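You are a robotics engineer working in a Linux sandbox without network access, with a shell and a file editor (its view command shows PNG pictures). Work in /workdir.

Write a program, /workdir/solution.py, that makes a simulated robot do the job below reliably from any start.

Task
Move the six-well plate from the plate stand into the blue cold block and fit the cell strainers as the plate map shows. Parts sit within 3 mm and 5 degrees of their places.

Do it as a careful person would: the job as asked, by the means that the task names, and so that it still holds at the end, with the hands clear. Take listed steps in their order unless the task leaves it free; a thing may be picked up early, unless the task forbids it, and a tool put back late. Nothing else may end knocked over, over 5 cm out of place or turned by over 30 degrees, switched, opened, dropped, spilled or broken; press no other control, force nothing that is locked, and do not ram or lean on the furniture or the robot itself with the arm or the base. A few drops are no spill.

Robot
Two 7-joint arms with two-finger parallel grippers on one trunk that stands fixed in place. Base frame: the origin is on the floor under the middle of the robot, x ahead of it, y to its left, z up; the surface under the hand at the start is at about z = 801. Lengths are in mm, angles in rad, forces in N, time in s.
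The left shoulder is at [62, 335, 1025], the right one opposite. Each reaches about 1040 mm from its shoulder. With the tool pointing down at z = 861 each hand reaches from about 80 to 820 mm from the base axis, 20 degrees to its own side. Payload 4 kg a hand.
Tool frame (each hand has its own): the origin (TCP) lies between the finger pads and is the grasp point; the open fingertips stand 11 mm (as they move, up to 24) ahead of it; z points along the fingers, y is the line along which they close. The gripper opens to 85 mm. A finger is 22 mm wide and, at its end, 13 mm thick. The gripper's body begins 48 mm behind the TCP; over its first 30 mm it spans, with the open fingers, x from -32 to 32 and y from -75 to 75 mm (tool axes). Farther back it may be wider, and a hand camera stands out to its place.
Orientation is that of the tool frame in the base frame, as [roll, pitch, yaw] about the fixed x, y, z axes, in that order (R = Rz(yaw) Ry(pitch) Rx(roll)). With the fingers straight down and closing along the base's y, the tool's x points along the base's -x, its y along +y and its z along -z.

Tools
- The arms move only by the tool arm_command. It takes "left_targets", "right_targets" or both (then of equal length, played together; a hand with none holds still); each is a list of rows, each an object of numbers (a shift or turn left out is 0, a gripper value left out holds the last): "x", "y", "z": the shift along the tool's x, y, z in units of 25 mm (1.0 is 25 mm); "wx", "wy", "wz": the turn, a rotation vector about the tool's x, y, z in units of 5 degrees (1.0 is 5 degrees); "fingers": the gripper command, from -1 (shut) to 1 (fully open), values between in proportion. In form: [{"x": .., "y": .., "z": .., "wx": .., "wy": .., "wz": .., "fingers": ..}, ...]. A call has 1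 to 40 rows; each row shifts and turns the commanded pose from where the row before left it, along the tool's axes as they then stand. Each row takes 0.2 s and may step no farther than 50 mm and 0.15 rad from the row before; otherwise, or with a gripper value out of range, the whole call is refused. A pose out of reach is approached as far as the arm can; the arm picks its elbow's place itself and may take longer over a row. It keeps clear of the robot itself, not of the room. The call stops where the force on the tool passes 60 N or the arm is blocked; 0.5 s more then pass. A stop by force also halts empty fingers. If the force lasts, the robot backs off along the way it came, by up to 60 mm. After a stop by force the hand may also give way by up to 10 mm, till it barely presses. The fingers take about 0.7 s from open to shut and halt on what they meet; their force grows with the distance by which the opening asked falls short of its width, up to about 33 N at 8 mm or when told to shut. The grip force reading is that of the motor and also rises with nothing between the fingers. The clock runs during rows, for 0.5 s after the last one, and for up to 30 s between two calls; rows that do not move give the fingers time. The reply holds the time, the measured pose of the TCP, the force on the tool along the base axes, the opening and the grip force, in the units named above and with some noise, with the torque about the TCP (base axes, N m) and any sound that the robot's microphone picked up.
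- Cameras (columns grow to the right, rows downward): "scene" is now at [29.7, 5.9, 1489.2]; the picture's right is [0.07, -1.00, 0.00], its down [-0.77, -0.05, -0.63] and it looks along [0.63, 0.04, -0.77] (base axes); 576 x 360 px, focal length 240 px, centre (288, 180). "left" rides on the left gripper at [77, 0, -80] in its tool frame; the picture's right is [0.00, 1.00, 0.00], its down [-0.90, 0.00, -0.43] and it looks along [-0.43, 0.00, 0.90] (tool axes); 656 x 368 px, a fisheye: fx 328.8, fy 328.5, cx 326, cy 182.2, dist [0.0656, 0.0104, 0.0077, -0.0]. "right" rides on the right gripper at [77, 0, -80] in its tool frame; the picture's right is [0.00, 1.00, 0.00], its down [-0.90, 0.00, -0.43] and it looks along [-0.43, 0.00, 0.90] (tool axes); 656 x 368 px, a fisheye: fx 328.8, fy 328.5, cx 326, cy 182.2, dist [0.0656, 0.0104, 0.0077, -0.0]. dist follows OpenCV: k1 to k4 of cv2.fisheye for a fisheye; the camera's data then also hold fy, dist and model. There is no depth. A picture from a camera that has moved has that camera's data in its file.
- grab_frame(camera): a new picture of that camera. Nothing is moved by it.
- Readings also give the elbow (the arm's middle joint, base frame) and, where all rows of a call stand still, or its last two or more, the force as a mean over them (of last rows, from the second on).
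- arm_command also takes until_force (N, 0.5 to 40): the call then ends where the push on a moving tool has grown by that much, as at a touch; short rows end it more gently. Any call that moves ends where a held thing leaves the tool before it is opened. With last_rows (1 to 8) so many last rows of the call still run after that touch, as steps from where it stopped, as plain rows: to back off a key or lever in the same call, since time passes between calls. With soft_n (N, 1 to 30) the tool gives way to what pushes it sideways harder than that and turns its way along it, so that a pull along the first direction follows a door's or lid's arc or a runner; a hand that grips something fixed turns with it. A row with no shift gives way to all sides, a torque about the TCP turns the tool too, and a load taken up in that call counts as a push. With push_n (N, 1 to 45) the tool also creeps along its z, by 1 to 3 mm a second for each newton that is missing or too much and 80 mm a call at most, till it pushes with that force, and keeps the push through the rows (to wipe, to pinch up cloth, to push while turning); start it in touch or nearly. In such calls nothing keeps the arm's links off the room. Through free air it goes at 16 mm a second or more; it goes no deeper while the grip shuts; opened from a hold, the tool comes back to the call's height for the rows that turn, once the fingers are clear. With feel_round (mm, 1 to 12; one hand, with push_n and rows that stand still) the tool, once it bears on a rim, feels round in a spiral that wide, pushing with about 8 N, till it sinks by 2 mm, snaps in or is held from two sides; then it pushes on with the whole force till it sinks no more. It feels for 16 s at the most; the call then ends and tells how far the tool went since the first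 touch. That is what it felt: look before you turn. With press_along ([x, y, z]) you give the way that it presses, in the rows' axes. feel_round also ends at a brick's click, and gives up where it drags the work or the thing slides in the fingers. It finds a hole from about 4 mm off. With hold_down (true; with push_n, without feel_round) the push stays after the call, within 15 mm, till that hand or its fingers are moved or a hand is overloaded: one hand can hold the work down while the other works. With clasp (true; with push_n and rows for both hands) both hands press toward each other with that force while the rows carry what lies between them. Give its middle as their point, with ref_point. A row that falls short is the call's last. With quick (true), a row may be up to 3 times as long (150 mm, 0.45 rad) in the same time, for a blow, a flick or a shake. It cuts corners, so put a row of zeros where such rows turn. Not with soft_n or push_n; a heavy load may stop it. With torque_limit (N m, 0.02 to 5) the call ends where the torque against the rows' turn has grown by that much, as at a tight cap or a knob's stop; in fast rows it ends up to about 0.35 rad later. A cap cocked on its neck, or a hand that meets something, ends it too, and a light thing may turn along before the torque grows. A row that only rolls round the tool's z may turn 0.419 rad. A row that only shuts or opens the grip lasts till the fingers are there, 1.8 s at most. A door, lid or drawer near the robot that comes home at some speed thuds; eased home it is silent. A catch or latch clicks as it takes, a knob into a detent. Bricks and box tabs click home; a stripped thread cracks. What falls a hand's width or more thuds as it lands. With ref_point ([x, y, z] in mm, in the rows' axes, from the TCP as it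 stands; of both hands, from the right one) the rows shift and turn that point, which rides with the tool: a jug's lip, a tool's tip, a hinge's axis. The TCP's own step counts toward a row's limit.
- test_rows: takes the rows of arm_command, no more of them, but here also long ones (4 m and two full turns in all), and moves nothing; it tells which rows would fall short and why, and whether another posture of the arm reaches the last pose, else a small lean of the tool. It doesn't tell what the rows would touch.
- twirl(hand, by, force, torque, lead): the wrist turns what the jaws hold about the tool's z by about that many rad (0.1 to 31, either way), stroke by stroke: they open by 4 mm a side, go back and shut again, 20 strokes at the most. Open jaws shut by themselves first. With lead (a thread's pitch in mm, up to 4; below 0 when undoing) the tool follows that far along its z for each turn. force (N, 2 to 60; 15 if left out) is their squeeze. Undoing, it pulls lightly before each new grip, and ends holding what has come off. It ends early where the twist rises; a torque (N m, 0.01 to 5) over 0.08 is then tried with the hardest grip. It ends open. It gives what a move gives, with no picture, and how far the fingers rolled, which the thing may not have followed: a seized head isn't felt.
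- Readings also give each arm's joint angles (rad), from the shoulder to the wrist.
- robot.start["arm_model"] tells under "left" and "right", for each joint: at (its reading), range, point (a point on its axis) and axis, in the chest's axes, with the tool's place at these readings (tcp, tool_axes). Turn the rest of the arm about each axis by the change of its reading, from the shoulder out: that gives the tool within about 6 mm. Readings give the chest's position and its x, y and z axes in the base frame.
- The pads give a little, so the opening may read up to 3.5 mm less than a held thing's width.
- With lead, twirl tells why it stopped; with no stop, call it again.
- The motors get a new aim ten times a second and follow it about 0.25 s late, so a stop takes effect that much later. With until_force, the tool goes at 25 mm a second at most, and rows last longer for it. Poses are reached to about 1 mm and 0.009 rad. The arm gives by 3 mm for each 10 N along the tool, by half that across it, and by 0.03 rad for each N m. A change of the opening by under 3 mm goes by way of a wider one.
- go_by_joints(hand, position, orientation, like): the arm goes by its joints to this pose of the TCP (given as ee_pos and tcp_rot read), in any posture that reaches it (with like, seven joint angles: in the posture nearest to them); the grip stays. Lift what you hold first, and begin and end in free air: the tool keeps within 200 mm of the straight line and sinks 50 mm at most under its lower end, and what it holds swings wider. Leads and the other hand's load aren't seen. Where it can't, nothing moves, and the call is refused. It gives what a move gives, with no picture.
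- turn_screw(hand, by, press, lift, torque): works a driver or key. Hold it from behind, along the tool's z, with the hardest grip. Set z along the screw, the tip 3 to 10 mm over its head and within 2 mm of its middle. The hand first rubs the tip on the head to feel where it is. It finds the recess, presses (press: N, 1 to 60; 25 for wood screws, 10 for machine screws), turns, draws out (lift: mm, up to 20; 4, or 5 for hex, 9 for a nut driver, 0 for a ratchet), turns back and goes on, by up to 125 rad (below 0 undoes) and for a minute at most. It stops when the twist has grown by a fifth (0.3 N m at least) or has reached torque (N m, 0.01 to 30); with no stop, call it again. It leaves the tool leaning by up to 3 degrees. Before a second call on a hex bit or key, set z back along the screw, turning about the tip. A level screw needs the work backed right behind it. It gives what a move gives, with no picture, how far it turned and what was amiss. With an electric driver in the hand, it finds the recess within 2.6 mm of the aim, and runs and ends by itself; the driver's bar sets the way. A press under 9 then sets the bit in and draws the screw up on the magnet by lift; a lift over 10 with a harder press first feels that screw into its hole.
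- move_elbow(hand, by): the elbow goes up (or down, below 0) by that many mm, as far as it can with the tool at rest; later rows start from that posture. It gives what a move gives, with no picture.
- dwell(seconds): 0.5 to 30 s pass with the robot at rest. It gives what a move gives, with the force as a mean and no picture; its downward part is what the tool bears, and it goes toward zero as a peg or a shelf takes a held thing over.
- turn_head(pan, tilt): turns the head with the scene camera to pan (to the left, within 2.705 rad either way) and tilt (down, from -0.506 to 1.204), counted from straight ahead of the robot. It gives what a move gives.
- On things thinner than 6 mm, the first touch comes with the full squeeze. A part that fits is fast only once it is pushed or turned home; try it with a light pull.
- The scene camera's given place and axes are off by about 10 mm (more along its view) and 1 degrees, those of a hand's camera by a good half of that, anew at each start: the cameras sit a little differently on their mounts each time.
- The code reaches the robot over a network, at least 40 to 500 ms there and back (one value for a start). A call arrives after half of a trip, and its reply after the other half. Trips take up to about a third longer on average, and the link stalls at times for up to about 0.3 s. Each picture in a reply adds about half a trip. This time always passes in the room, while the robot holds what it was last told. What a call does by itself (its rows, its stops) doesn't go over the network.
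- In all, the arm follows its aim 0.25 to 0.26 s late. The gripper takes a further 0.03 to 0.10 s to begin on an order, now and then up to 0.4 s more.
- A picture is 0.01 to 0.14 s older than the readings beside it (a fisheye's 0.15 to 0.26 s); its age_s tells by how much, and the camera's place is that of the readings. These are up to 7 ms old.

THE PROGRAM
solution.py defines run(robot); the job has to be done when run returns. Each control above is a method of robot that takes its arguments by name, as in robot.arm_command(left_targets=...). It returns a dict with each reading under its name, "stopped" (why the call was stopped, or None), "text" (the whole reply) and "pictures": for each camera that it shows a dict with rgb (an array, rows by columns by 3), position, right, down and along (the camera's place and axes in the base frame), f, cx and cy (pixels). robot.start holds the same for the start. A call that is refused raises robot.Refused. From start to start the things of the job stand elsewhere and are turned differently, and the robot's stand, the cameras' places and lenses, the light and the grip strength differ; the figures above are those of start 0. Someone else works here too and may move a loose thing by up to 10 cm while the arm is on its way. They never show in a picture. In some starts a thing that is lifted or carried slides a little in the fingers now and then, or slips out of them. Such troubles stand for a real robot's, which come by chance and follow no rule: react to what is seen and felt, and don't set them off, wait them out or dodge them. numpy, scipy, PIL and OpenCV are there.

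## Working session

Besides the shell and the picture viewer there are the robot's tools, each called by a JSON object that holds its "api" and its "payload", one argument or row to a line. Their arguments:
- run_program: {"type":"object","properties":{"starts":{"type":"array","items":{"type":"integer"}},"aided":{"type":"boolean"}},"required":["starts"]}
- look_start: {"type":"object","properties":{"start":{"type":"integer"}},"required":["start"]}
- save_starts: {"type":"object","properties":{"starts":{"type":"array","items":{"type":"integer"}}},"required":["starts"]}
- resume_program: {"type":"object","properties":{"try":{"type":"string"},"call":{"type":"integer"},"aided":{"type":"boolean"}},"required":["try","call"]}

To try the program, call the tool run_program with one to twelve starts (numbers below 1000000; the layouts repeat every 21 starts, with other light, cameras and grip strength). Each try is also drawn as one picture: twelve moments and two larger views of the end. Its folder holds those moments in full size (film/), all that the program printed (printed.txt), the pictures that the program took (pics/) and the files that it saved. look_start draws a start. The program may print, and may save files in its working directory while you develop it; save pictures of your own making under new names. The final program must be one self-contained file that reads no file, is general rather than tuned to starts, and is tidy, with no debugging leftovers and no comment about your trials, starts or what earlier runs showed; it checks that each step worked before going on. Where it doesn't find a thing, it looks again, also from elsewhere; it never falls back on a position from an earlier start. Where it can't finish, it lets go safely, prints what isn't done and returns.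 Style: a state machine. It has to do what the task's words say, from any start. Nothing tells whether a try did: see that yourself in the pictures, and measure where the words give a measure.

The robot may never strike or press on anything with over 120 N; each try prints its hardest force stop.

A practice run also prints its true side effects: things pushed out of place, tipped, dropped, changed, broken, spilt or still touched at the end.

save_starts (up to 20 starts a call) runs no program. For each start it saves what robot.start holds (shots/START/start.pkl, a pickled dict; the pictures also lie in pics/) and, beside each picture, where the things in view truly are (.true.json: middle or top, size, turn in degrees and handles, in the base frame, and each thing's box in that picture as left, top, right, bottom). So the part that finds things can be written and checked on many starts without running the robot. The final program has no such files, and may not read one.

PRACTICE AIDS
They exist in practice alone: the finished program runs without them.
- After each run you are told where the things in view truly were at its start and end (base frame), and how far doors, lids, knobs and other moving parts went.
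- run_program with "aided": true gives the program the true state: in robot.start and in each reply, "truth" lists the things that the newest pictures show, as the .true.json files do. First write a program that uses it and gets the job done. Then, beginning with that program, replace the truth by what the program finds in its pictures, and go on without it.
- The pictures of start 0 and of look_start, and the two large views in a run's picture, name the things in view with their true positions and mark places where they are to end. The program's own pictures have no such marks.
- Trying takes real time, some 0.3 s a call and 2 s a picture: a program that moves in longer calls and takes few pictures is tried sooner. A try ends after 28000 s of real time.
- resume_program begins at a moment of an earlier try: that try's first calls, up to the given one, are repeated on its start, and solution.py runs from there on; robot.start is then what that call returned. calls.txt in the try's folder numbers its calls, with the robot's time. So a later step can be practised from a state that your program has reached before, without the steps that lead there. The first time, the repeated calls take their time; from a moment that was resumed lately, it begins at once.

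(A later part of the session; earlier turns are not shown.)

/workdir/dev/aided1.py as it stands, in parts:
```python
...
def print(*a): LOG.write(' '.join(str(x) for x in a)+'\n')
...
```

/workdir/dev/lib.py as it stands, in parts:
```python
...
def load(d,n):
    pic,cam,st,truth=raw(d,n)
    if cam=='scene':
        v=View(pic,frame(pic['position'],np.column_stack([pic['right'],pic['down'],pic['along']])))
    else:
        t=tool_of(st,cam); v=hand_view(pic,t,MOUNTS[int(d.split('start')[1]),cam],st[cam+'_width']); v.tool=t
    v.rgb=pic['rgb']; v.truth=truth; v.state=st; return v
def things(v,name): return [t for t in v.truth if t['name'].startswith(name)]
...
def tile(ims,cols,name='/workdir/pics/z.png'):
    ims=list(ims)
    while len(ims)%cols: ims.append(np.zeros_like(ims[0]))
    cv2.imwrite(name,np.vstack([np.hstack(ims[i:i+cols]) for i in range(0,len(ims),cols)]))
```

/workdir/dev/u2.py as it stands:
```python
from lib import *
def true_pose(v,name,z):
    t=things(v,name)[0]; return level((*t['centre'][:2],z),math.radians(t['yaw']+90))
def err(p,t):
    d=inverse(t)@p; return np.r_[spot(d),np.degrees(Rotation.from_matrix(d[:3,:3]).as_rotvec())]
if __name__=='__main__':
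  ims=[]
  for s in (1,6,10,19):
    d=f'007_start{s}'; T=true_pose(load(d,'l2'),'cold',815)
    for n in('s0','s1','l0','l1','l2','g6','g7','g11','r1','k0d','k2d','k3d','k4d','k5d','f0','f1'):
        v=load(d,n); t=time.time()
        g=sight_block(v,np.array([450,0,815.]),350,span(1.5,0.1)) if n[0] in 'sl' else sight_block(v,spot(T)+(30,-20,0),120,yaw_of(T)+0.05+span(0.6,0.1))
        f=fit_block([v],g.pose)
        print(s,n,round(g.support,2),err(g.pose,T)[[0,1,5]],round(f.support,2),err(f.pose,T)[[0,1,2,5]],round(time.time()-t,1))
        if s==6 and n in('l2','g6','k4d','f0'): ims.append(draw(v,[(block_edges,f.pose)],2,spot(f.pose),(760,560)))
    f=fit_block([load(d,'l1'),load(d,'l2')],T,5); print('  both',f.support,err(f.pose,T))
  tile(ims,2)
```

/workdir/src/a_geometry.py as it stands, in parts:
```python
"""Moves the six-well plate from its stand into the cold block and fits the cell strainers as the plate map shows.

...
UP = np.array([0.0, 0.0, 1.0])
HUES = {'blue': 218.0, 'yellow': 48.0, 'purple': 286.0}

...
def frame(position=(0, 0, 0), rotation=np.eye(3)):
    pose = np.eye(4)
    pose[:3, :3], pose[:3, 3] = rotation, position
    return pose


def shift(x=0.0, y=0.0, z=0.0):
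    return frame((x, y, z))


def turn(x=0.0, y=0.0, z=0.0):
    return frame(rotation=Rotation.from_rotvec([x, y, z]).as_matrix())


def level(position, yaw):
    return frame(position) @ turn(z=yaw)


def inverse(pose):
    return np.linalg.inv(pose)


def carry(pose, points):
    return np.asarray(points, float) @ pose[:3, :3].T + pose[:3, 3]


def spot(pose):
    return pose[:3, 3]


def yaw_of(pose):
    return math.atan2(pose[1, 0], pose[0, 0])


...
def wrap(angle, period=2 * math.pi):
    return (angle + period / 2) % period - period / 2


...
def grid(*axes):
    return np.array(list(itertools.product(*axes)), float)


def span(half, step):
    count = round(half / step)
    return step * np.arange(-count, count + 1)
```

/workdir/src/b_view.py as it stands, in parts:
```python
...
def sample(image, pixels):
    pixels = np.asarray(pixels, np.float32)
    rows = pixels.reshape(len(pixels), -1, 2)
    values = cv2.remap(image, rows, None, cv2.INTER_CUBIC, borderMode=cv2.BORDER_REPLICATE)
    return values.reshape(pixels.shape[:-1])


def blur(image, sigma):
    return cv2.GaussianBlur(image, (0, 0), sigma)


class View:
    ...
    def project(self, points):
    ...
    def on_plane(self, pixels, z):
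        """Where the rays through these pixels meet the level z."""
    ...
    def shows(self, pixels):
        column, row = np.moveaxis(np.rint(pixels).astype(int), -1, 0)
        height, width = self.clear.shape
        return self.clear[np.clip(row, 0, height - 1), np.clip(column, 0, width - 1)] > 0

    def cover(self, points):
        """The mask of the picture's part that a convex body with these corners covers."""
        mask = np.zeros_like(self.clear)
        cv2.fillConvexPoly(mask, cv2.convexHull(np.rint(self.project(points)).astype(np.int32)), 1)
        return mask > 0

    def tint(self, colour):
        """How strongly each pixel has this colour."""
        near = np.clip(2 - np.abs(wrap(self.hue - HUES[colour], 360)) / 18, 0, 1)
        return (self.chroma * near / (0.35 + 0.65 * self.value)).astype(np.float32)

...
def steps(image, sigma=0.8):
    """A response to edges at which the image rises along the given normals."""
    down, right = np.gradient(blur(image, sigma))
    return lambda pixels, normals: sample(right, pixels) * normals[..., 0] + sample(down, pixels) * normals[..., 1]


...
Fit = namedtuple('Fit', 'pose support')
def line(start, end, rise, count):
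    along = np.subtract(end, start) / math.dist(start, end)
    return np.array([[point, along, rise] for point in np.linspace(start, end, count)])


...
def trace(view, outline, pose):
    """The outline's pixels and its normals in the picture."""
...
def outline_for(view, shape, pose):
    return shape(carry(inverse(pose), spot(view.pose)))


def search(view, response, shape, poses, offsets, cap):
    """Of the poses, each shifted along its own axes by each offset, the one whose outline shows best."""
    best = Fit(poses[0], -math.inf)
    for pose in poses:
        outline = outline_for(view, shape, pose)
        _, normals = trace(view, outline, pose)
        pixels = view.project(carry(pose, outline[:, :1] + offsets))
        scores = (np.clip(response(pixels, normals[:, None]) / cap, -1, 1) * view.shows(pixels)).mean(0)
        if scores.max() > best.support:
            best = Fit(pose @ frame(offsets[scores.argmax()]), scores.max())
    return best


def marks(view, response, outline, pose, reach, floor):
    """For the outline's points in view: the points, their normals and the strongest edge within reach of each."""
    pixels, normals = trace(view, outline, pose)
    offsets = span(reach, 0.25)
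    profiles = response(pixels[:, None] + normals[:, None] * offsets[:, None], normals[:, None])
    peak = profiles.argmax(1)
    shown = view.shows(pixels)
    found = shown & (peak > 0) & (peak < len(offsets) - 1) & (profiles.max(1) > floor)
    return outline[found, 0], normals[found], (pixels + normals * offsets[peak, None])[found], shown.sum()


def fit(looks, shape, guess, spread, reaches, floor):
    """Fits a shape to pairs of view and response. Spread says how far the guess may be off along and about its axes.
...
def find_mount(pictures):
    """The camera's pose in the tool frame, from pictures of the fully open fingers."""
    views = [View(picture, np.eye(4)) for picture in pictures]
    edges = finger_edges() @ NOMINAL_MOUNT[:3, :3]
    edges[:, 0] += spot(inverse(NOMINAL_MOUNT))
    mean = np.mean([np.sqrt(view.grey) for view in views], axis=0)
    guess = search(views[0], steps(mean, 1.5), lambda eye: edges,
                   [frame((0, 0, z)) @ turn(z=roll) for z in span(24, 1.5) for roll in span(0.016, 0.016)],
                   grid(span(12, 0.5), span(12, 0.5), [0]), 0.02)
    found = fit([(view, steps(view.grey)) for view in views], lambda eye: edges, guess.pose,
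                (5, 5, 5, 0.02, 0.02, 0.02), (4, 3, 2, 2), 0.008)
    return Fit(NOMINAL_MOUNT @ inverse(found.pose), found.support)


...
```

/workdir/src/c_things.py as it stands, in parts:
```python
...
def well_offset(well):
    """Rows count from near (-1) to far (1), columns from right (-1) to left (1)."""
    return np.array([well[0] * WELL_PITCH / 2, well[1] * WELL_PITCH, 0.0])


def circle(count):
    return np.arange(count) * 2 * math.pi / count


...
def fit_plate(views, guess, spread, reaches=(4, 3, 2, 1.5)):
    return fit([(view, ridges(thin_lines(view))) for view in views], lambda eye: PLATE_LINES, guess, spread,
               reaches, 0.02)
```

```bash
cd /workdir/src && cat > d_strainers.py <<'E'

# ----------------------------------------------------------------------------------------- the strainers and map


Strainer = namedtuple('Strainer', 'colour pose')
PlateMap = namedtuple('PlateMap', 'pose colours')

# The circles at which a strainer's coloured frame ends: radius, level, and to which side the frame lies in both.
STRAINER_CIRCLES = [(15.6, -0.35, -1, -1), (12.9, 0.1, 1, -1), (15.5, -13.5, -1, 1), (14.0, -13.3, 1, 1),
                    (15.6, -25.8, -1, 1), (12.0, -27.5, 1, 1)]
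STRAINER_BODY = np.vstack([arc(STRAINER_RADIUS + 1, z, circle(12))[:, 0] for z in (1, -STRAINER_HEIGHT)])


def meets_frame(eye, points):
    """Whether the rays from the eye through these points end on a strainer's coloured frame."""
    ways = (points - eye) / np.linalg.norm(points - eye, axis=1, keepdims=True)
    along = points[:, None] + ways[:, None] * span(42, 0.6)[:, None]
    radius, z = np.hypot(along[..., 0], along[..., 1]), along[..., 2]
    rings = [(13, 15.5, -3, 0), (14, 15.5, -13.4, 0), (12, 15.5, -25.8, -24.5), (12, 13.5, -29, -25)]
    coloured = np.any([(radius > r0) & (radius < r1) & (z > z0) & (z < z1) for r0, r1, z0, z1 in rings], axis=0)
    floor = (radius < 12) & (z > -29) & (z < -27.5)
    return coloured[np.arange(len(points)), (coloured | floor).argmax(1)]


def strainer_edges(eye):
    """The edges between a strainer's colour and anything else, as seen from the eye."""
    edges = np.vstack([arc(radius, z, circle(36), out) + [[0, 0, 0], [0, 0, 0], [0, 0, up]]
                       for radius, z, out, up in STRAINER_CIRCLES])
    edges = edges[meets_frame(eye, edges[:, 0] + 0.4 * edges[:, 2]) & ~meets_frame(eye, edges[:, 0] - 0.6 * edges[:, 2])]
    distance = math.hypot(eye[0], eye[1])
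    if distance > 2 * STRAINER_RADIUS:
        flanks = math.atan2(eye[1], eye[0]) + math.acos(STRAINER_RADIUS / distance) * np.array([1, -1])
        edges = np.vstack([edges] + [line(point - 2 * UP, point - 12 * UP, inward, 4)
                                     for point, _, inward in arc(STRAINER_RADIUS, 0, flanks, -1)])
    return edges


def fit_strainer(views, colour, guesses, offsets, spread):
    """Searches the newest view round the guesses, then fits the best of them to all views."""
    guess = search(views[-1], steps(views[-1].tint(colour), 1.5), strainer_edges, guesses, offsets, 0.06).pose
    return fit([(view, steps(view.tint(colour))) for view in views], strainer_edges, guess, spread, (4, 3, 2), 0.03)


def middle_of(strainer_pose):
    return carry(strainer_pose, (0, 0, -STRAINER_HEIGHT / 2))


Blob = namedtuple('Blob', 'colour middle diameter solidity')


def blobs(view, z, ignored=False):
    """The patches of the strainers' colours, measured as if they lay on the level z."""
    for colour in HUES:
        mask = ((blur(view.tint(colour), 0.7) > 0.28) & (view.clear > 0) & ~np.asarray(ignored)).astype(np.uint8)
        count, labels, stats, _ = cv2.connectedComponentsWithStats(mask)
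        for label in np.flatnonzero(stats[1:, cv2.CC_STAT_AREA] > 25) + 1:
            hull = cv2.convexHull(cv2.findNonZero((labels == label).astype(np.uint8)))
            moments = cv2.moments(view.on_plane(hull, z)[..., :2].astype(np.float32))
            if moments['m00'] > 1:
                middle = np.array([moments['m10'] / moments['m00'], moments['m01'] / moments['m00'], z])
                filled = cv2.contourArea(hull) + cv2.arcLength(hull, True) / 2
                yield Blob(colour, middle, 2 * math.sqrt(moments['m00'] / math.pi),
                           stats[label, cv2.CC_STAT_AREA] / filled)


def read_map(view, yaw):
    """The map's pose and its colour for each well, the map being read from the side on which yaw starts."""
    discs = [blob for blob in blobs(view, BENCH_Z + 16) if 15 < blob.diameter < 36 and blob.solidity > 0.85]
    ideal = np.array([(*well, 1) for well in WELLS], float)
    for first in discs:
        six = sorted(discs, key=lambda disc: math.dist(disc.middle, first.middle))[:6]
        if len(six) < 6:
            break
        middles = np.array([disc.middle for disc in six])
        long_way = np.linalg.svd(middles - middles.mean(0))[2][0]
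        pose = level(middles.mean(0), yaw + wrap(math.atan2(-long_way[0], long_way[1]) - yaw, math.pi))
        local = carry(inverse(pose), middles)
        rows = np.argsort(-local[:, 0]).reshape(2, 3)
        order = np.concatenate([row[np.argsort(-local[row, 1])] for row in rows])
        lattice = np.linalg.lstsq(ideal, local[order], rcond=None)[0]
        if np.abs(ideal @ lattice - local[order]).max() < 3.5 and 20 < lattice[1, 1] < 42 and 8 < lattice[0, 0] < 22:
            return PlateMap(pose, {well: six[index].colour for well, index in zip(WELLS, order)})
    return None

E
cd ../dev && cat > u6.py <<'E'
from u2 import *
def colour_of(v,top):
    u=v.project(top+arc(14,0,circle(24))[:,0]); return max(HUES,key=lambda c:sample(v.tint(c),u).mean())
for s in (1,6,10,19):
    d=f'007_start{s}'; B=true_pose(load(d,'l2'),'cold',815)
    for n in('s0','l0','l1','r1','f1'):
        m=read_map(load(d,n),yaw_of(B)); print(s,n,m and (''.join(c[0] for c in m.colours.values()),spot(m.pose)-things(load(d,'f1'),'plate map')[0]['centre'],round(math.degrees(yaw_of(m.pose))-90)))
    v=load(d,'r1'); ign=v.cover(carry(B,grid((-54,54),(-76,76),(-15,0))))
    for b in blobs(v,816,ign):
        if b.diameter<15: continue
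        t0=time.time(); f=fit_strainer([v],b.colour,[frame(b.middle+(0,0,15))],grid(span(8,1),span(8,1),[0]),(3,3,2,1e-4,1e-4,1e-4))
        t=min(things(v,'cell'),key=lambda t:math.dist(t['centre'],b.middle)); 
        print('  ',b.colour,round(b.diameter),round(b.solidity,2),b.middle-t['centre'],round(f.support,2),spot(f.pose)-t['centre']-(0,0,15),round(time.time()-t0,2))
    for k in range(6):
        a,b,c,e=[load(d,f'k{k}{x}') for x in 'abcd']
        t=min(things(b,'cell'),key=lambda t:np.linalg.norm(t['centre']-spot(b.tool))); top=np.r_[t['centre'][:2],829 if t['centre'][2]<816 else 833]
        col=colour_of(a,top); f=fit_strainer([a,b],col,[level(top+(1,1,1),yaw_of(b.tool))],grid(span(3,1),span(3,1),[0]),(3,3,3,1e-4,1e-4,1e-4))
        g=inverse(shift(z=-20)@b.tool)@f.pose; out=[]
        for v in(c,e):
            p=v.tool@g; h=fit_strainer([v],col,[p@turn(y=x) for x in span(.4,.1)],grid(span(8,1),[0],span(8,1)),(3,1,3,.02,.1,1e-4))
            t=min(things(v,'cell'),key=lambda t:np.linalg.norm(t['centre']-spot(v.tool))); out+=[round(h.support,2),err(h.pose,p)[:5].round(1),(middle_of(h.pose)-t['centre']).round(1)]
        print('  ',col[0],round(f.support,2),(spot(f.pose)-top).round(1),*out)
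    v=load(d,'f0'); P=fit_plate([v],true_pose(v,'six',835.3),(2,2,1,.002,.002,.02)).pose
    for w in WELLS:
        T=P@frame(well_offset(w)+(0,0,11.7)); fs={c:fit_strainer([v],c,[T],grid(span(3,1),span(3,1),[0]),(2,2,1,.05,.05,1e-4)) for c in HUES}; c=max(fs,key=lambda c:fs[c].support)
        print('  well',w,c,[round(f.support,2) for f in fs.values()],err(fs[c].pose,T)[:5])
E
python u6.py > /tmp/o.txt; awk 'NR<=32 || NR>=90' /tmp/o.txt
```

```text
1 s0 None
1 l0 None
1 l1 ('byppyb', array([-2.85, -7.39,  0.  ]), -19)
1 r1 ('byppyb', array([-3.16, -7.74,  0.  ]), -26)
1 f1 ('byppyb', array([-2.85, -7.29,  0.  ]), -20)
   blue 37 0.7 [ 1.4 -1.3  2. ] 0.94 [-1.87  0.34  2.61] 0.09
   blue 32 0.98 [-66.93  45.54   2.  ] 0.28 [-74.29  50.85   1.49] 0.17
   blue 34 0.98 [-134.36  105.27    2.  ] 0.25 [-123.53   96.59   -0.13] 0.2
   blue 33 0.52 [-1.43 -2.6  -2.  ] 0.85 [-1.04 -0.8  -0.59] 0.14
   yellow 36 0.71 [-0.28  0.53  2.  ] 0.89 [-0.21 -2.07  2.88] 0.14
   yellow 33 0.52 [-0.43  0.23 -2.  ] 0.97 [-1.13 -0.67  1.13] 0.12
   yellow 32 0.97 [-99.46  95.84   2.  ] 0.27 [-106.2   103.05    1.49] 0.14
   yellow 31 0.96 [-100.94   54.76    2.  ] 0.21 [-90.12  46.3    0.9 ] 0.11
   purple 32 0.97 [-64.44  86.41   2.  ] 0.28 [-70.4   93.46   1.46] 0.18
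   purple 36 0.64 [-2.43  2.74  2.  ] 0.93 [ 0.12 -1.07  0.72] 0.11
   purple 34 0.52 [ 0.9  -2.49  2.  ] 0.81 [-1.17  0.39  2.47] 0.09
   purple 31 0.97 [-134.81   63.74    2.  ] 0.25 [-143.67   69.92    2.06] 0.14
   b 0.93 [-0.6 -0.2  0.3] 0.85 [-0.8  0.  -1.4 -0.6  0. ] [-0.3 -0.1 -0.6] 0.87 [-0.9 -0.1 -1.7  0.3  0.5] [-0.3 -0.2 -0.3]
   b 0.91 [-1.  -0.1 -0.3] 0.68 [-0.8  0.4 -1.3 -0.   1.9] [-1.   0.2 -1.1] 0.8 [-0.6  0.4 -1.  -0.1  1.4] [-0.3  0.3 -0.7]
   y 0.94 [ 0.  -0.3  0.2] 0.89 [ 0.6  0.8 -1.2  0.3  0.6] [-1.1 -0.3 -0.2] 0.89 [ 0.4  0.8 -1.3  0.1  0.4] [-0.5  0.2 -0. ]
   y 0.95 [-1.2 -0.3 -0.4] 0.76 [-0.2  0.5 -0.7 -0.2  0.9] [-1.  -0.5 -0.8] 0.72 [-0.2  0.5 -0.6 -0.3  0.3] [-0.8 -0.3 -0.8]
   p 0.95 [0.3 0.3 0.4] 0.82 [-1.  -0.9  0.   0.4  0.6] [-0.7 -0.5 -0.4] 0.87 [-1.1 -1.1 -0.1  1.2  0.3] [ 0.1 -1.  -0.6]
   p 0.92 [-0.4 -0.2  0.1] 0.75 [-0.1 -0.4 -2.  -0.7  0.9] [-0.8 -0.3 -0.9] 0.86 [-0.2 -0.4 -2.2 -1.   0.7] [-0.6  0.1 -1.5]
  well (1, 1) purple [0.09, 0.0, 0.72] [ 0.58 -0.6  -0.11  0.38  0.38]
  well (1, 0) yellow [0.06, 0.92, 0.0] [ 0.08 -0.18  0.87  0.76 -0.01]
  well (1, -1) purple [0.07, 0.0, 0.77] [ 0.12 -0.41  0.47  0.76  0.34]
  well (-1, 1) blue [0.75, 0.0, 0.0] [ 0.01 -0.15  0.76  0.32  0.19]
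  well (-1, 0) yellow [0.07, 0.77, 0.0] [ 0.33 -0.43  0.42  0.33  0.49]
  well (-1, -1) blue [0.79, 0.0, 0.0] [-0.29  0.21  0.61  0.47  0.43]
6 s0 None
6 l0 None
6 l1 ('byppyb', array([-3.66, -6.18,  0.  ]), -37)
19 l0 ('byppyb', array([-6.94, -0.47,  0.  ]), -86)
19 l1 ('byppyb', array([-7.39, -0.41,  0.  ]), -90)
19 r1 ('byppyb', array([-6.94, -0.9 ,  0.  ]), -94)
19 f1 ('byppyb', array([-6.83, -0.3 ,  0.  ]), -92)
   blue 34 0.63 [2.41 0.08 2.  ] 0.9 [0.21 0.41 1.77] 0.1
   blue 35 0.69 [ 1.24 -2.02  2.  ] 0.89 [-0.32  1.19  2.26] 0.09
   blue 28 0.97 [ 13.73 387.62  -2.  ] 0.23 [ 12.67 389.7   -2.46] 0.15
   blue 28 0.97 [-11.77 302.8   -2.  ] 0.17 [-14.02 312.44  -2.37] 0.13
   yellow 33 0.51 [-0.51 -0.6  -2.  ] 0.94 [ 0.34 -0.32  0.45] 0.09
   yellow 28 0.97 [ 16.35 352.72  -2.  ] 0.21 [ 14.81 361.82  -2.45] 0.1
   yellow 37 0.75 [-1.46 -1.67  2.  ] 0.89 [0.64 1.39 2.28] 0.09
   yellow 27 0.96 [-14.29 338.2   -2.  ] 0.16 [-20.09 348.9   -0.37] 0.19
   purple 34 0.54 [ 0.15 -3.39  2.  ] 0.89 [0.09 0.18 1.49] 0.09
   purple 28 0.96 [ 19.09 316.57  -2.  ] 0.18 [ 16.76 326.38  -2.2 ] 0.18
   purple 32 0.34 [-2.67  1.12 -2.  ] 0.82 [ 0.22  0.28 -1.06] 0.09
   purple 27 0.96 [-16.72 372.68  -2.  ] 0.14 [-18.91 375.74  -2.11] 0.13
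   b 0.95 [ 0.4  0.6 -0.1] 0.8 [-0.7 -1.4 -1.1  0.4  0.2] [ 0.1 -0.2 -0.6] 0.78 [-0.5 -1.4 -0.9  0.2 -0. ] [-0.1 -0.5 -0.6]
   b 0.92 [-0.1  0.2 -0.2] 0.84 [-0.6  1.1  2.8  0.3  0.3] [-0.7  0.2 -0.8] 0.74 [-0.6  1.1  2.7  0.   0.3] [-0.2 -0.1 -0.8]
   y 0.92 [-0.1 -0.2 -0.4] 0.82 [ 0.5  0.9 -0.4 -0.   0.1] [-0.3 -0.8 -0.4] 0.92 [ 0.3  0.8 -0.6 -0.1  0.2] [-0.4  1.  -1.3]
   y 0.94 [0.1 0.6 0.5] 0.74 [ 0.4 -0.2  0.8 -0.7  0.3] [-0.4  0.5  0. ] 0.72 [-0.3 -0.3 -0.  -0.8  0.2] [-0.7 -0.3 -1.4]
   p 0.92 [ 0.1 -0.4  0.2] 0.29 [ -3.8   1.   -1.2   0.3 -14.2] [ 0.9 -0.9  2.2] 0.29 [  5.6   0.5   8.    0.7 -14.8] [ 8.7  6.5 11.4]
   p 0.91 [ 0.3  0.1 -0.1] 0.8 [-1.2 -0.7 -0.2 -0.4  0.3] [-0.6  0.3 -0.6] 0.82 [-1.4 -0.6 -0.6 -0.8  0.3] [ 0.1  0.3 -0.9]
  well (1, 1) purple [0.13, 0.0, 0.71] [-0.47  0.11  0.21 -0.69  0.31]
  well (1, 0) yellow [0.07, 0.83, 0.0] [-0.89 -0.34  0.11  0.04  0.29]
  well (1, -1) purple [0.1, 0.0, 0.74] [-0.32 -0.06  0.8   0.46  0.33]
  well (-1, 1) blue [0.75, 0.0, 0.0] [ 0.87 -0.01  0.55  0.37 -0.07]
  well (-1, 0) yellow [0.07, 0.77, 0.0] [ 0.01  0.71  0.32  0.25 -0.26]
  well (-1, -1) blue [0.78, 0.0, 0.0] [0.73 0.77 1.24 0.21 0.02]
```

```bash
cd /workdir/dev && sed -n 33,89p /tmp/o.txt | grep -E '^   [byp] |well' | cut -c1-170; python - <<'E'
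from lib import *
ims=[]
for s,n,c in((19,'k4c','purple'),(19,'k4d','purple'),(1,'k1c','blue')):
    v=load(f'007_start{s}',n); u=v.project(spot(v.tool))
    crop=lambda im:cv2.resize(cv2.getRectSubPix(im,(140,140),(float(u[0]),float(u[1])-10)),None,fx=3,fy=3,interpolation=cv2.INTER_CUBIC)
    g=lambda a:cv2.cvtColor(np.clip(a*255,0,255).astype(np.uint8),cv2.COLOR_GRAY2BGR)
    ims+=[crop(np.ascontiguousarray(v.rgb[:,:,::-1])),crop(g(v.tint(c))),crop(g(v.hue/360))]
    print(v.hue[int(u[1])-45:int(u[1])+35:4,int(u[0])].round())
tile(ims,3)
E
```

```text
   b 0.92 [-0.4 -0.3  0.5] 0.77 [ 1.6 -1.1  0.9 -0.1  0.3] [-0.5  0.3 -0.6] 0.8 [ 1.7 -1.2  1.1  0.1  0.1] [-0.3 -0.4  0. ]
   b 0.92 [ 0.2 -0.4  0. ] 0.7 [1.3 1.9 0.8 0.3 0.1] [ 0.  -0.8 -0.6] 0.82 [ 1.6  1.9  1.3  0.8 -0.3] [-0.   0.3 -0.1]
   y 0.93 [0.4 0.1 0.3] 0.82 [-1.5 -0.1 -0.4 -0.2  0.3] [-0.4 -0.1 -0.3] 0.93 [-1.8 -0.1 -0.8 -0.2  0.2] [-0.7  0.4 -0.7]
   y 0.92 [ 0.   0.4 -0. ] 0.78 [-3.1 -1.2 -2.4 -0.8  0.5] [-0.4 -0.3 -0.7] 0.62 [ 1.2 -1.2  6.3 -0.4 16.7] [-0.9 -0.6  8.8]
   p 0.93 [-0.2  0.3 -0.2] 0.81 [-1.1 -0.  -0.4 -0.4  0.7] [-0.2 -0.3  0.1] 0.82 [-1.5 -0.  -0.8 -0.1  0.4] [-0.1 -1.3 -0.7]
   p 0.95 [-0.4 -0.4 -0.1] 0.83 [-0.9  0.6  2.   0.2  0.6] [-0.7  0.1 -0.4] 0.82 [-1.1  0.6  1.8  0.   0.7] [-0.8  0.2 -0.4]
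  well (1, 1) purple [0.12, 0.0, 0.69] [-0.42 -0.29  0.49  0.36  0.68]
  well (1, 0) yellow [0.07, 0.9, 0.0] [-0.8  -0.04  0.52  0.5   0.4 ]
  well (1, -1) purple [0.11, 0.0, 0.69] [ 0.58  1.06  0.97 -0.4   0.54]
  well (-1, 1) blue [0.83, 0.0, 0.0] [ 0.94  0.31  1.05 -0.23 -0.48]
  well (-1, 0) yellow [0.14, 0.83, 0.0] [ 0.05  0.92  0.34  0.54 -0.13]
  well (-1, -1) blue [0.82, 0.0, 0.0] [ 1.28  0.22  1.26  0.73 -0.4 ]
   b 0.95 [-0.2  0.1  0.3] 0.71 [-1.3  0.4  0.7  0.2  0.2] [ 0.  -0.  -0.3] 0.79 [-1.2  0.2  0.8  0.6  0.4] [-0.5 -0.  -0.1]
   b 0.93 [ 0.4 -0.2 -0. ] 0.71 [ 0.4  1.1 -2.8  0.2  1.5] [-0.4 -0.1 -0.2] 0.8 [ 0.2  1.2 -2.9  0.1  0.9] [-0.2 -0.4 -0.3]
   y 0.93 [-0.5 -0.2  0. ] 0.88 [ 0.7 -0.3 -1.2 -0.7  0.3] [-0.4 -0.7 -1.2] 0.86 [ 0.7 -0.3 -1.1 -1.2  0.5] [-0.5  0.6 -0.5]
   y 0.93 [ 0.2  0.5 -0.2] 0.76 [-1.6 -1.2 -0.4 -0.2  0.7] [-1.3  0.  -0.6] 0.8 [-1.8 -1.2 -0.6 -0.5  0.1] [-0.5 -0.3 -1.4]
   p 0.85 [ 0.4  0.2 -0.1] 0.69 [ 1.4 -0.8  0.4  0.1  0.7] [-0.4 -0.2 -0. ] 0.87 [ 1.  -0.8 -0.1  0.2  0.2] [-0.2 -0.8 -0.4]
   p 0.91 [-0.1  0.3 -0.1] 0.72 [-2.5 -0.3  0.5  0.7  0.7] [ 0.3 -0.3 -0.2] 0.81 [-2.9 -0.2 -0.  -0.2  0.8] [-0.4 -0.4 -0.6]
  well (1, 1) purple [0.15, 0.0, 0.74] [ 0.52  0.59  0.27 -0.03 -0.06]
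  well (1, 0) yellow [0.09, 0.9, 0.0] [ 0.59  0.08  1.72  1.1  -0.4 ]
  well (1, -1) purple [0.05, 0.0, 0.76] [-0.08  0.95  1.2   0.64 -0.11]
  well (-1, 1) blue [0.81, 0.0, 0.0] [-1.13  0.04  0.3   0.46  0.29]
  well (-1, 0) yellow [0.05, 0.83, 0.0] [-0.13  0.17  0.45  0.32 -0.51]
  well (-1, -1) blue [0.8, 0.0, 0.0] [ 0.18  0.8   0.76  0.14 -0.22]
[260. 271. 273. 271. 277. 306. 282. 278. 273. 273. 270. 268. 271. 274. 321.  62. 348.  69. 234. 223.]
[236. 273. 275. 271. 265. 271. 277. 267. 265. 265. 265. 263. 269. 276.  51.  57. 221. 222. 188.  69.]
[230. 230. 224. 223. 229.   0. 292. 269. 228. 227. 225. 225. 225. 221. 218. 326.  86.  36. 344.  86.]
```

View /workdir/pics/z.png

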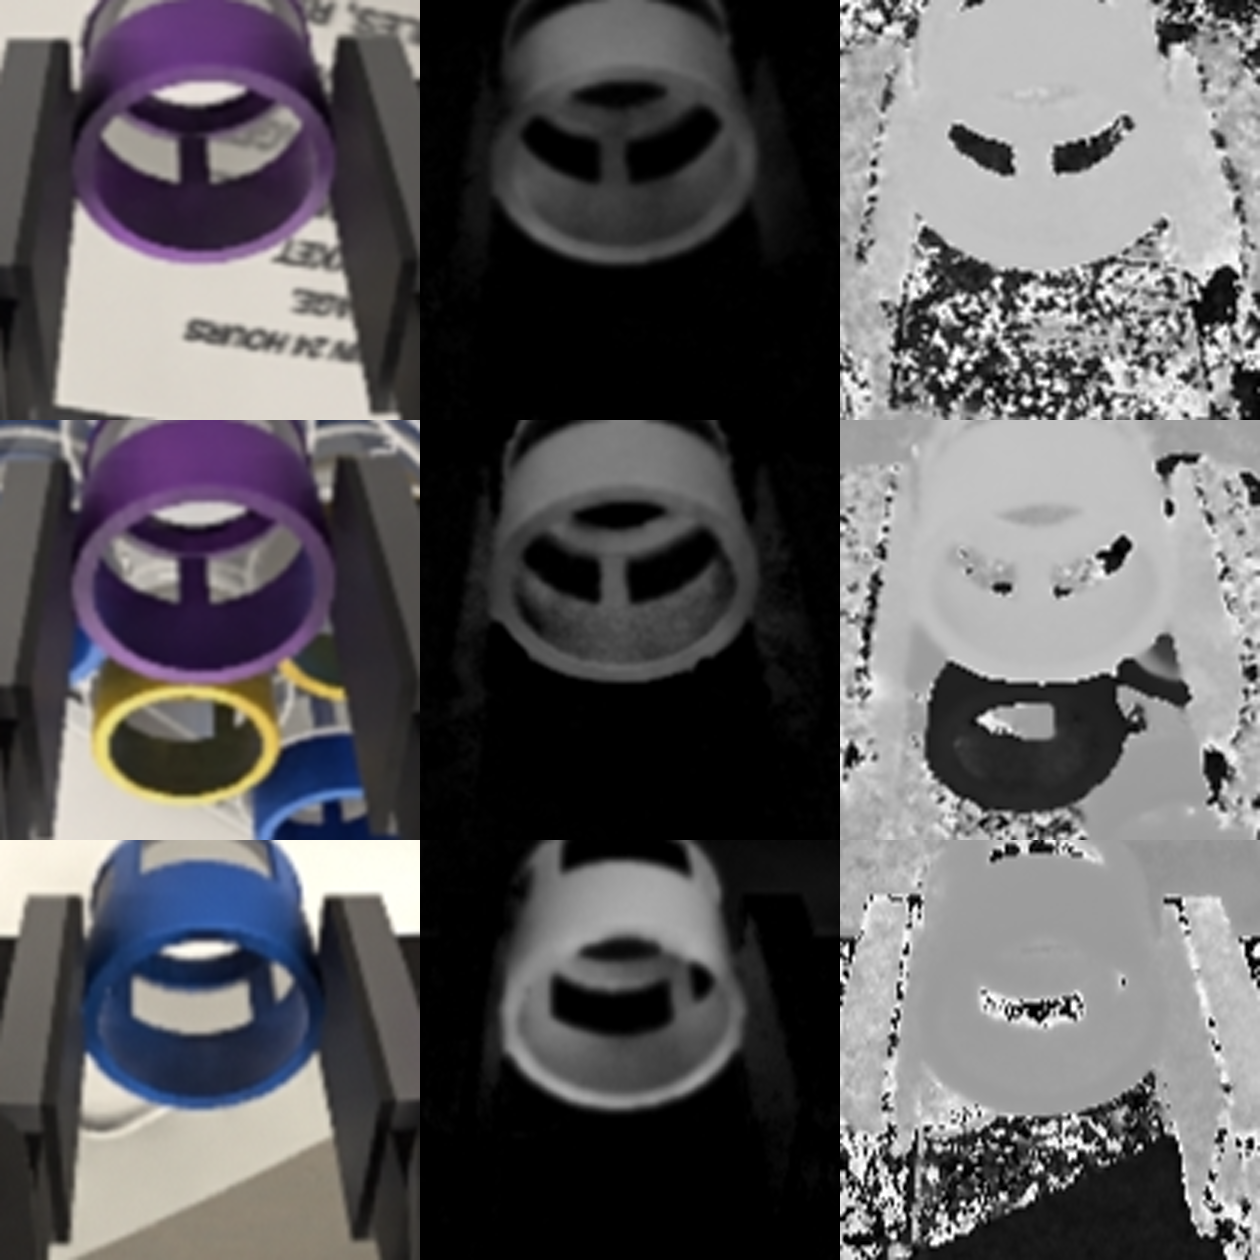

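```bash
cd /workdir/src && python - <<'E'
s=open('b_view.py').read()
a=s.index('def search('); b=s.index('def marks(')
s=s[:a]+'''def search(view, response, shape, poses, offsets, strong):
    """Shifts each pose along its own axes by the offset at which its outline shows best; gives the best pose first."""
    found = []
    for pose in poses:
        outline = outline_for(view, shape, pose)
        _, normals = trace(view, outline, pose)
        pixels = view.project(carry(pose, outline[:, :1] + offsets))
        scores = (np.tanh(response(pixels, normals[:, None]) / strong) * view.shows(pixels)).mean(0)
        found.append(Fit(pose @ frame(offsets[scores.argmax()]), scores.max()))
    return [each.pose for each in sorted(found, key=lambda each: -each.support)]


def best_of(fits):
    return max(fits, key=lambda each: each.support)


'''+s[b:]
s=s.replace("""[frame((0, 0, z)) @ turn(z=roll) for z in span(24, 1.5) for roll in span(0.016, 0.016)],
                   grid(span(12, 0.5), span(12, 0.5), [0]), 0.02)""","""[shift(z=z) @ turn(z=roll) for z in span(26, 2) for roll in span(0.016, 0.016)],
                   grid(span(12, 0.6), span(12, 0.6), [0]), 0.02)[0]""").replace("lambda eye: edges, guess.pose,","lambda eye: edges, guess,")
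open('b_view.py','w').write(s)
s=open('d_strainers.py').read()
a=s.index('def fit_strainer('); b=s.index('def middle_of(')
s=s[:a]+'''def fit_strainer(views, colour, guesses, offsets, spread):
    """Searches the newest view round the guesses, then fits the best of them to all views."""
    looks = [(view, steps(view.tint(colour))) for view in views]
    likely = search(views[-1], looks[-1][1], strainer_edges, guesses, offsets, 0.1)[:4]
    return best_of(fit(looks, strainer_edges, guess, spread, (4, 3, 2), 0.03) for guess in likely)


'''+s[b:]
open('d_strainers.py','w').write(s)
E
sed -i "s/'blue': 218.0, 'yellow': 48.0, 'purple': 286.0/'blue': 219.0, 'yellow': 48.0, 'purple': 280.0/" a_geometry.py; cd ../dev; python u6.py | grep -E '^   [byp] ' | cut -c1-170
```

```text
   b 0.93 [-0.6 -0.2  0.3] 0.86 [-0.8 -0.  -1.4 -0.5  0.1] [-0.3 -0.1 -0.6] 0.87 [-0.8 -0.1 -1.7  0.2  0.4] [-0.2 -0.2 -0.2]
   b 0.91 [-1.  -0.1 -0.2] 0.7 [-0.8  0.4 -1.4 -0.2  2. ] [-1.   0.2 -1.1] 0.8 [-0.7  0.5 -1.1 -0.2  1.4] [-0.4  0.3 -0.8]
   y 0.94 [ 0.  -0.3  0.2] 0.89 [ 0.6  0.8 -1.2  0.3  0.6] [-1.1 -0.3 -0.2] 0.89 [ 0.4  0.8 -1.3  0.1  0.4] [-0.5  0.2 -0. ]
   y 0.95 [-1.2 -0.3 -0.4] 0.77 [-0.2  0.5 -0.7 -0.2  0.9] [-1.  -0.5 -0.8] 0.75 [-0.3  0.5 -0.7 -0.3  0.4] [-0.9 -0.4 -0.9]
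   p 0.96 [0.2 0.3 0.4] 0.78 [-1.  -1.  -0.   0.6  0.6] [-0.8 -0.6 -0.4] 0.91 [-0.9 -1.1  0.2  1.   0.2] [ 0.1 -0.7 -0.3]
   p 0.92 [-0.4 -0.2  0.1] 0.74 [-0.1 -0.4 -2.  -0.8  0.9] [-0.8 -0.3 -0.9] 0.84 [ 0.2 -0.3 -1.7 -1.1  0.5] [-0.2  0.1 -1. ]
   b 0.92 [-0.4 -0.3  0.5] 0.77 [ 1.7 -1.1  1.  -0.2  0.3] [-0.5  0.3 -0.6] 0.8 [ 1.7 -1.2  1.1  0.   0.1] [-0.3 -0.4  0. ]
   b 0.92 [ 0.2 -0.4  0. ] 0.7 [1.3 1.9 0.9 0.2 0.1] [ 0.1 -0.7 -0.6] 0.82 [ 1.7  1.9  1.4  0.6 -0.3] [0.  0.3 0. ]
   y 0.93 [0.4 0.1 0.3] 0.85 [-1.5 -0.1 -0.3 -0.2  0.2] [-0.4 -0.1 -0.3] 0.93 [-1.8 -0.1 -0.8 -0.2  0.2] [-0.7  0.4 -0.6]
   y 0.92 [ 0.   0.4 -0. ] 0.79 [-3.1 -1.2 -2.4 -0.8  0.5] [-0.4 -0.3 -0.7] 0.71 [-3.2 -1.2 -2.5 -0.6  0.2] [-1.1 -1.  -0.7]
   p 0.94 [-0.1  0.3 -0.1] 0.81 [-1.1  0.  -0.5 -0.5  0.7] [-0.2 -0.3  0.1] 0.92 [-1.1 -0.  -0.4 -0.2  0. ] [-0.1 -0.8 -0.2]
   p 0.94 [-0.4 -0.4 -0.1] 0.79 [-0.9  0.6  2.   0.2  0.5] [-0.7  0.1 -0.4] 0.84 [-0.9  0.6  2.1 -0.   0.3] [-0.5  0.2 -0.1]
   b 0.95 [-0.2  0.1  0.3] 0.75 [-1.2  0.4  0.7  0.4  0.4] [ 0.1 -0.  -0.2] 0.8 [-1.2  0.2  0.8  0.5  0.3] [-0.4  0.  -0.1]
   b 0.91 [ 0.4 -0.2 -0. ] 0.76 [ 0.2  1.3 -3.  -0.2  1.3] [-0.5 -0.1 -0.3] 0.8 [ 0.1  1.2 -2.9 -0.   0.8] [-0.2 -0.4 -0.3]
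   y 0.93 [-0.5 -0.2  0. ] 0.86 [ 0.7 -0.3 -1.2 -0.7  0.4] [-0.4 -0.7 -1.2] 0.86 [ 0.7 -0.3 -1.1 -1.2  0.5] [-0.5  0.6 -0.5]
   y 0.93 [ 0.2  0.5 -0.2] 0.79 [-1.5 -1.2 -0.4 -0.3  0.6] [-1.3  0.  -0.6] 0.81 [-1.8 -1.2 -0.5 -0.4 -0. ] [-0.5 -0.3 -1.4]
   p 0.85 [ 0.3  0.2 -0.2] 0.69 [ 1.4 -0.8  0.4  0.2  0.8] [-0.5 -0.2 -0.1] 0.89 [ 1.2 -0.8  0.2  0.   0. ] [-0.2 -0.6 -0.2]
   p 0.91 [-0.2  0.3 -0.1] 0.72 [-2.5 -0.3  0.5  0.6  0.8] [ 0.2 -0.3 -0.2] 0.82 [-2.7 -0.1  0.3 -0.4  0.7] [-0.1 -0.4 -0.3]
   b 0.95 [ 0.4  0.6 -0. ] 0.85 [-0.7 -1.4 -1.1  0.4  0.2] [ 0.1 -0.2 -0.6] 0.78 [-0.5 -1.4 -0.9  0.3  0. ] [-0.  -0.5 -0.6]
   b 0.92 [-0.1  0.2 -0.2] 0.86 [-0.6  1.1  2.7  0.3  0.2] [-0.7  0.2 -0.8] 0.77 [-0.5  1.1  2.8  0.1  0.3] [-0.1 -0.1 -0.7]
   y 0.92 [-0.1 -0.2 -0.4] 0.82 [ 0.5  0.9 -0.4 -0.   0.1] [-0.3 -0.8 -0.4] 0.91 [ 0.3  0.8 -0.6 -0.1  0.2] [-0.4  1.  -1.3]
   y 0.94 [0.1 0.6 0.5] 0.76 [ 0.4 -0.2  0.9 -0.8  0.3] [-0.4  0.5  0. ] 0.72 [-0.3 -0.3 -0.  -0.8  0.2] [-0.7 -0.3 -1.4]
   p 0.92 [ 0.1 -0.4  0.1] 0.89 [-1.4  2.2 -3.3  0.3  0.6] [-0.7 -0.1 -0.4] 0.87 [-1.7  2.1 -3.6  0.3  0.4] [-0.3 -0.2 -0.7]
   p 0.9 [ 0.3  0.  -0.1] 0.82 [-1.2 -0.4 -0.1 -1.  -0.1] [-0.6  0.3 -0.5] 0.85 [-1.2 -0.6 -0.4 -0.8  0.1] [ 0.2  0.2 -0.7]
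```

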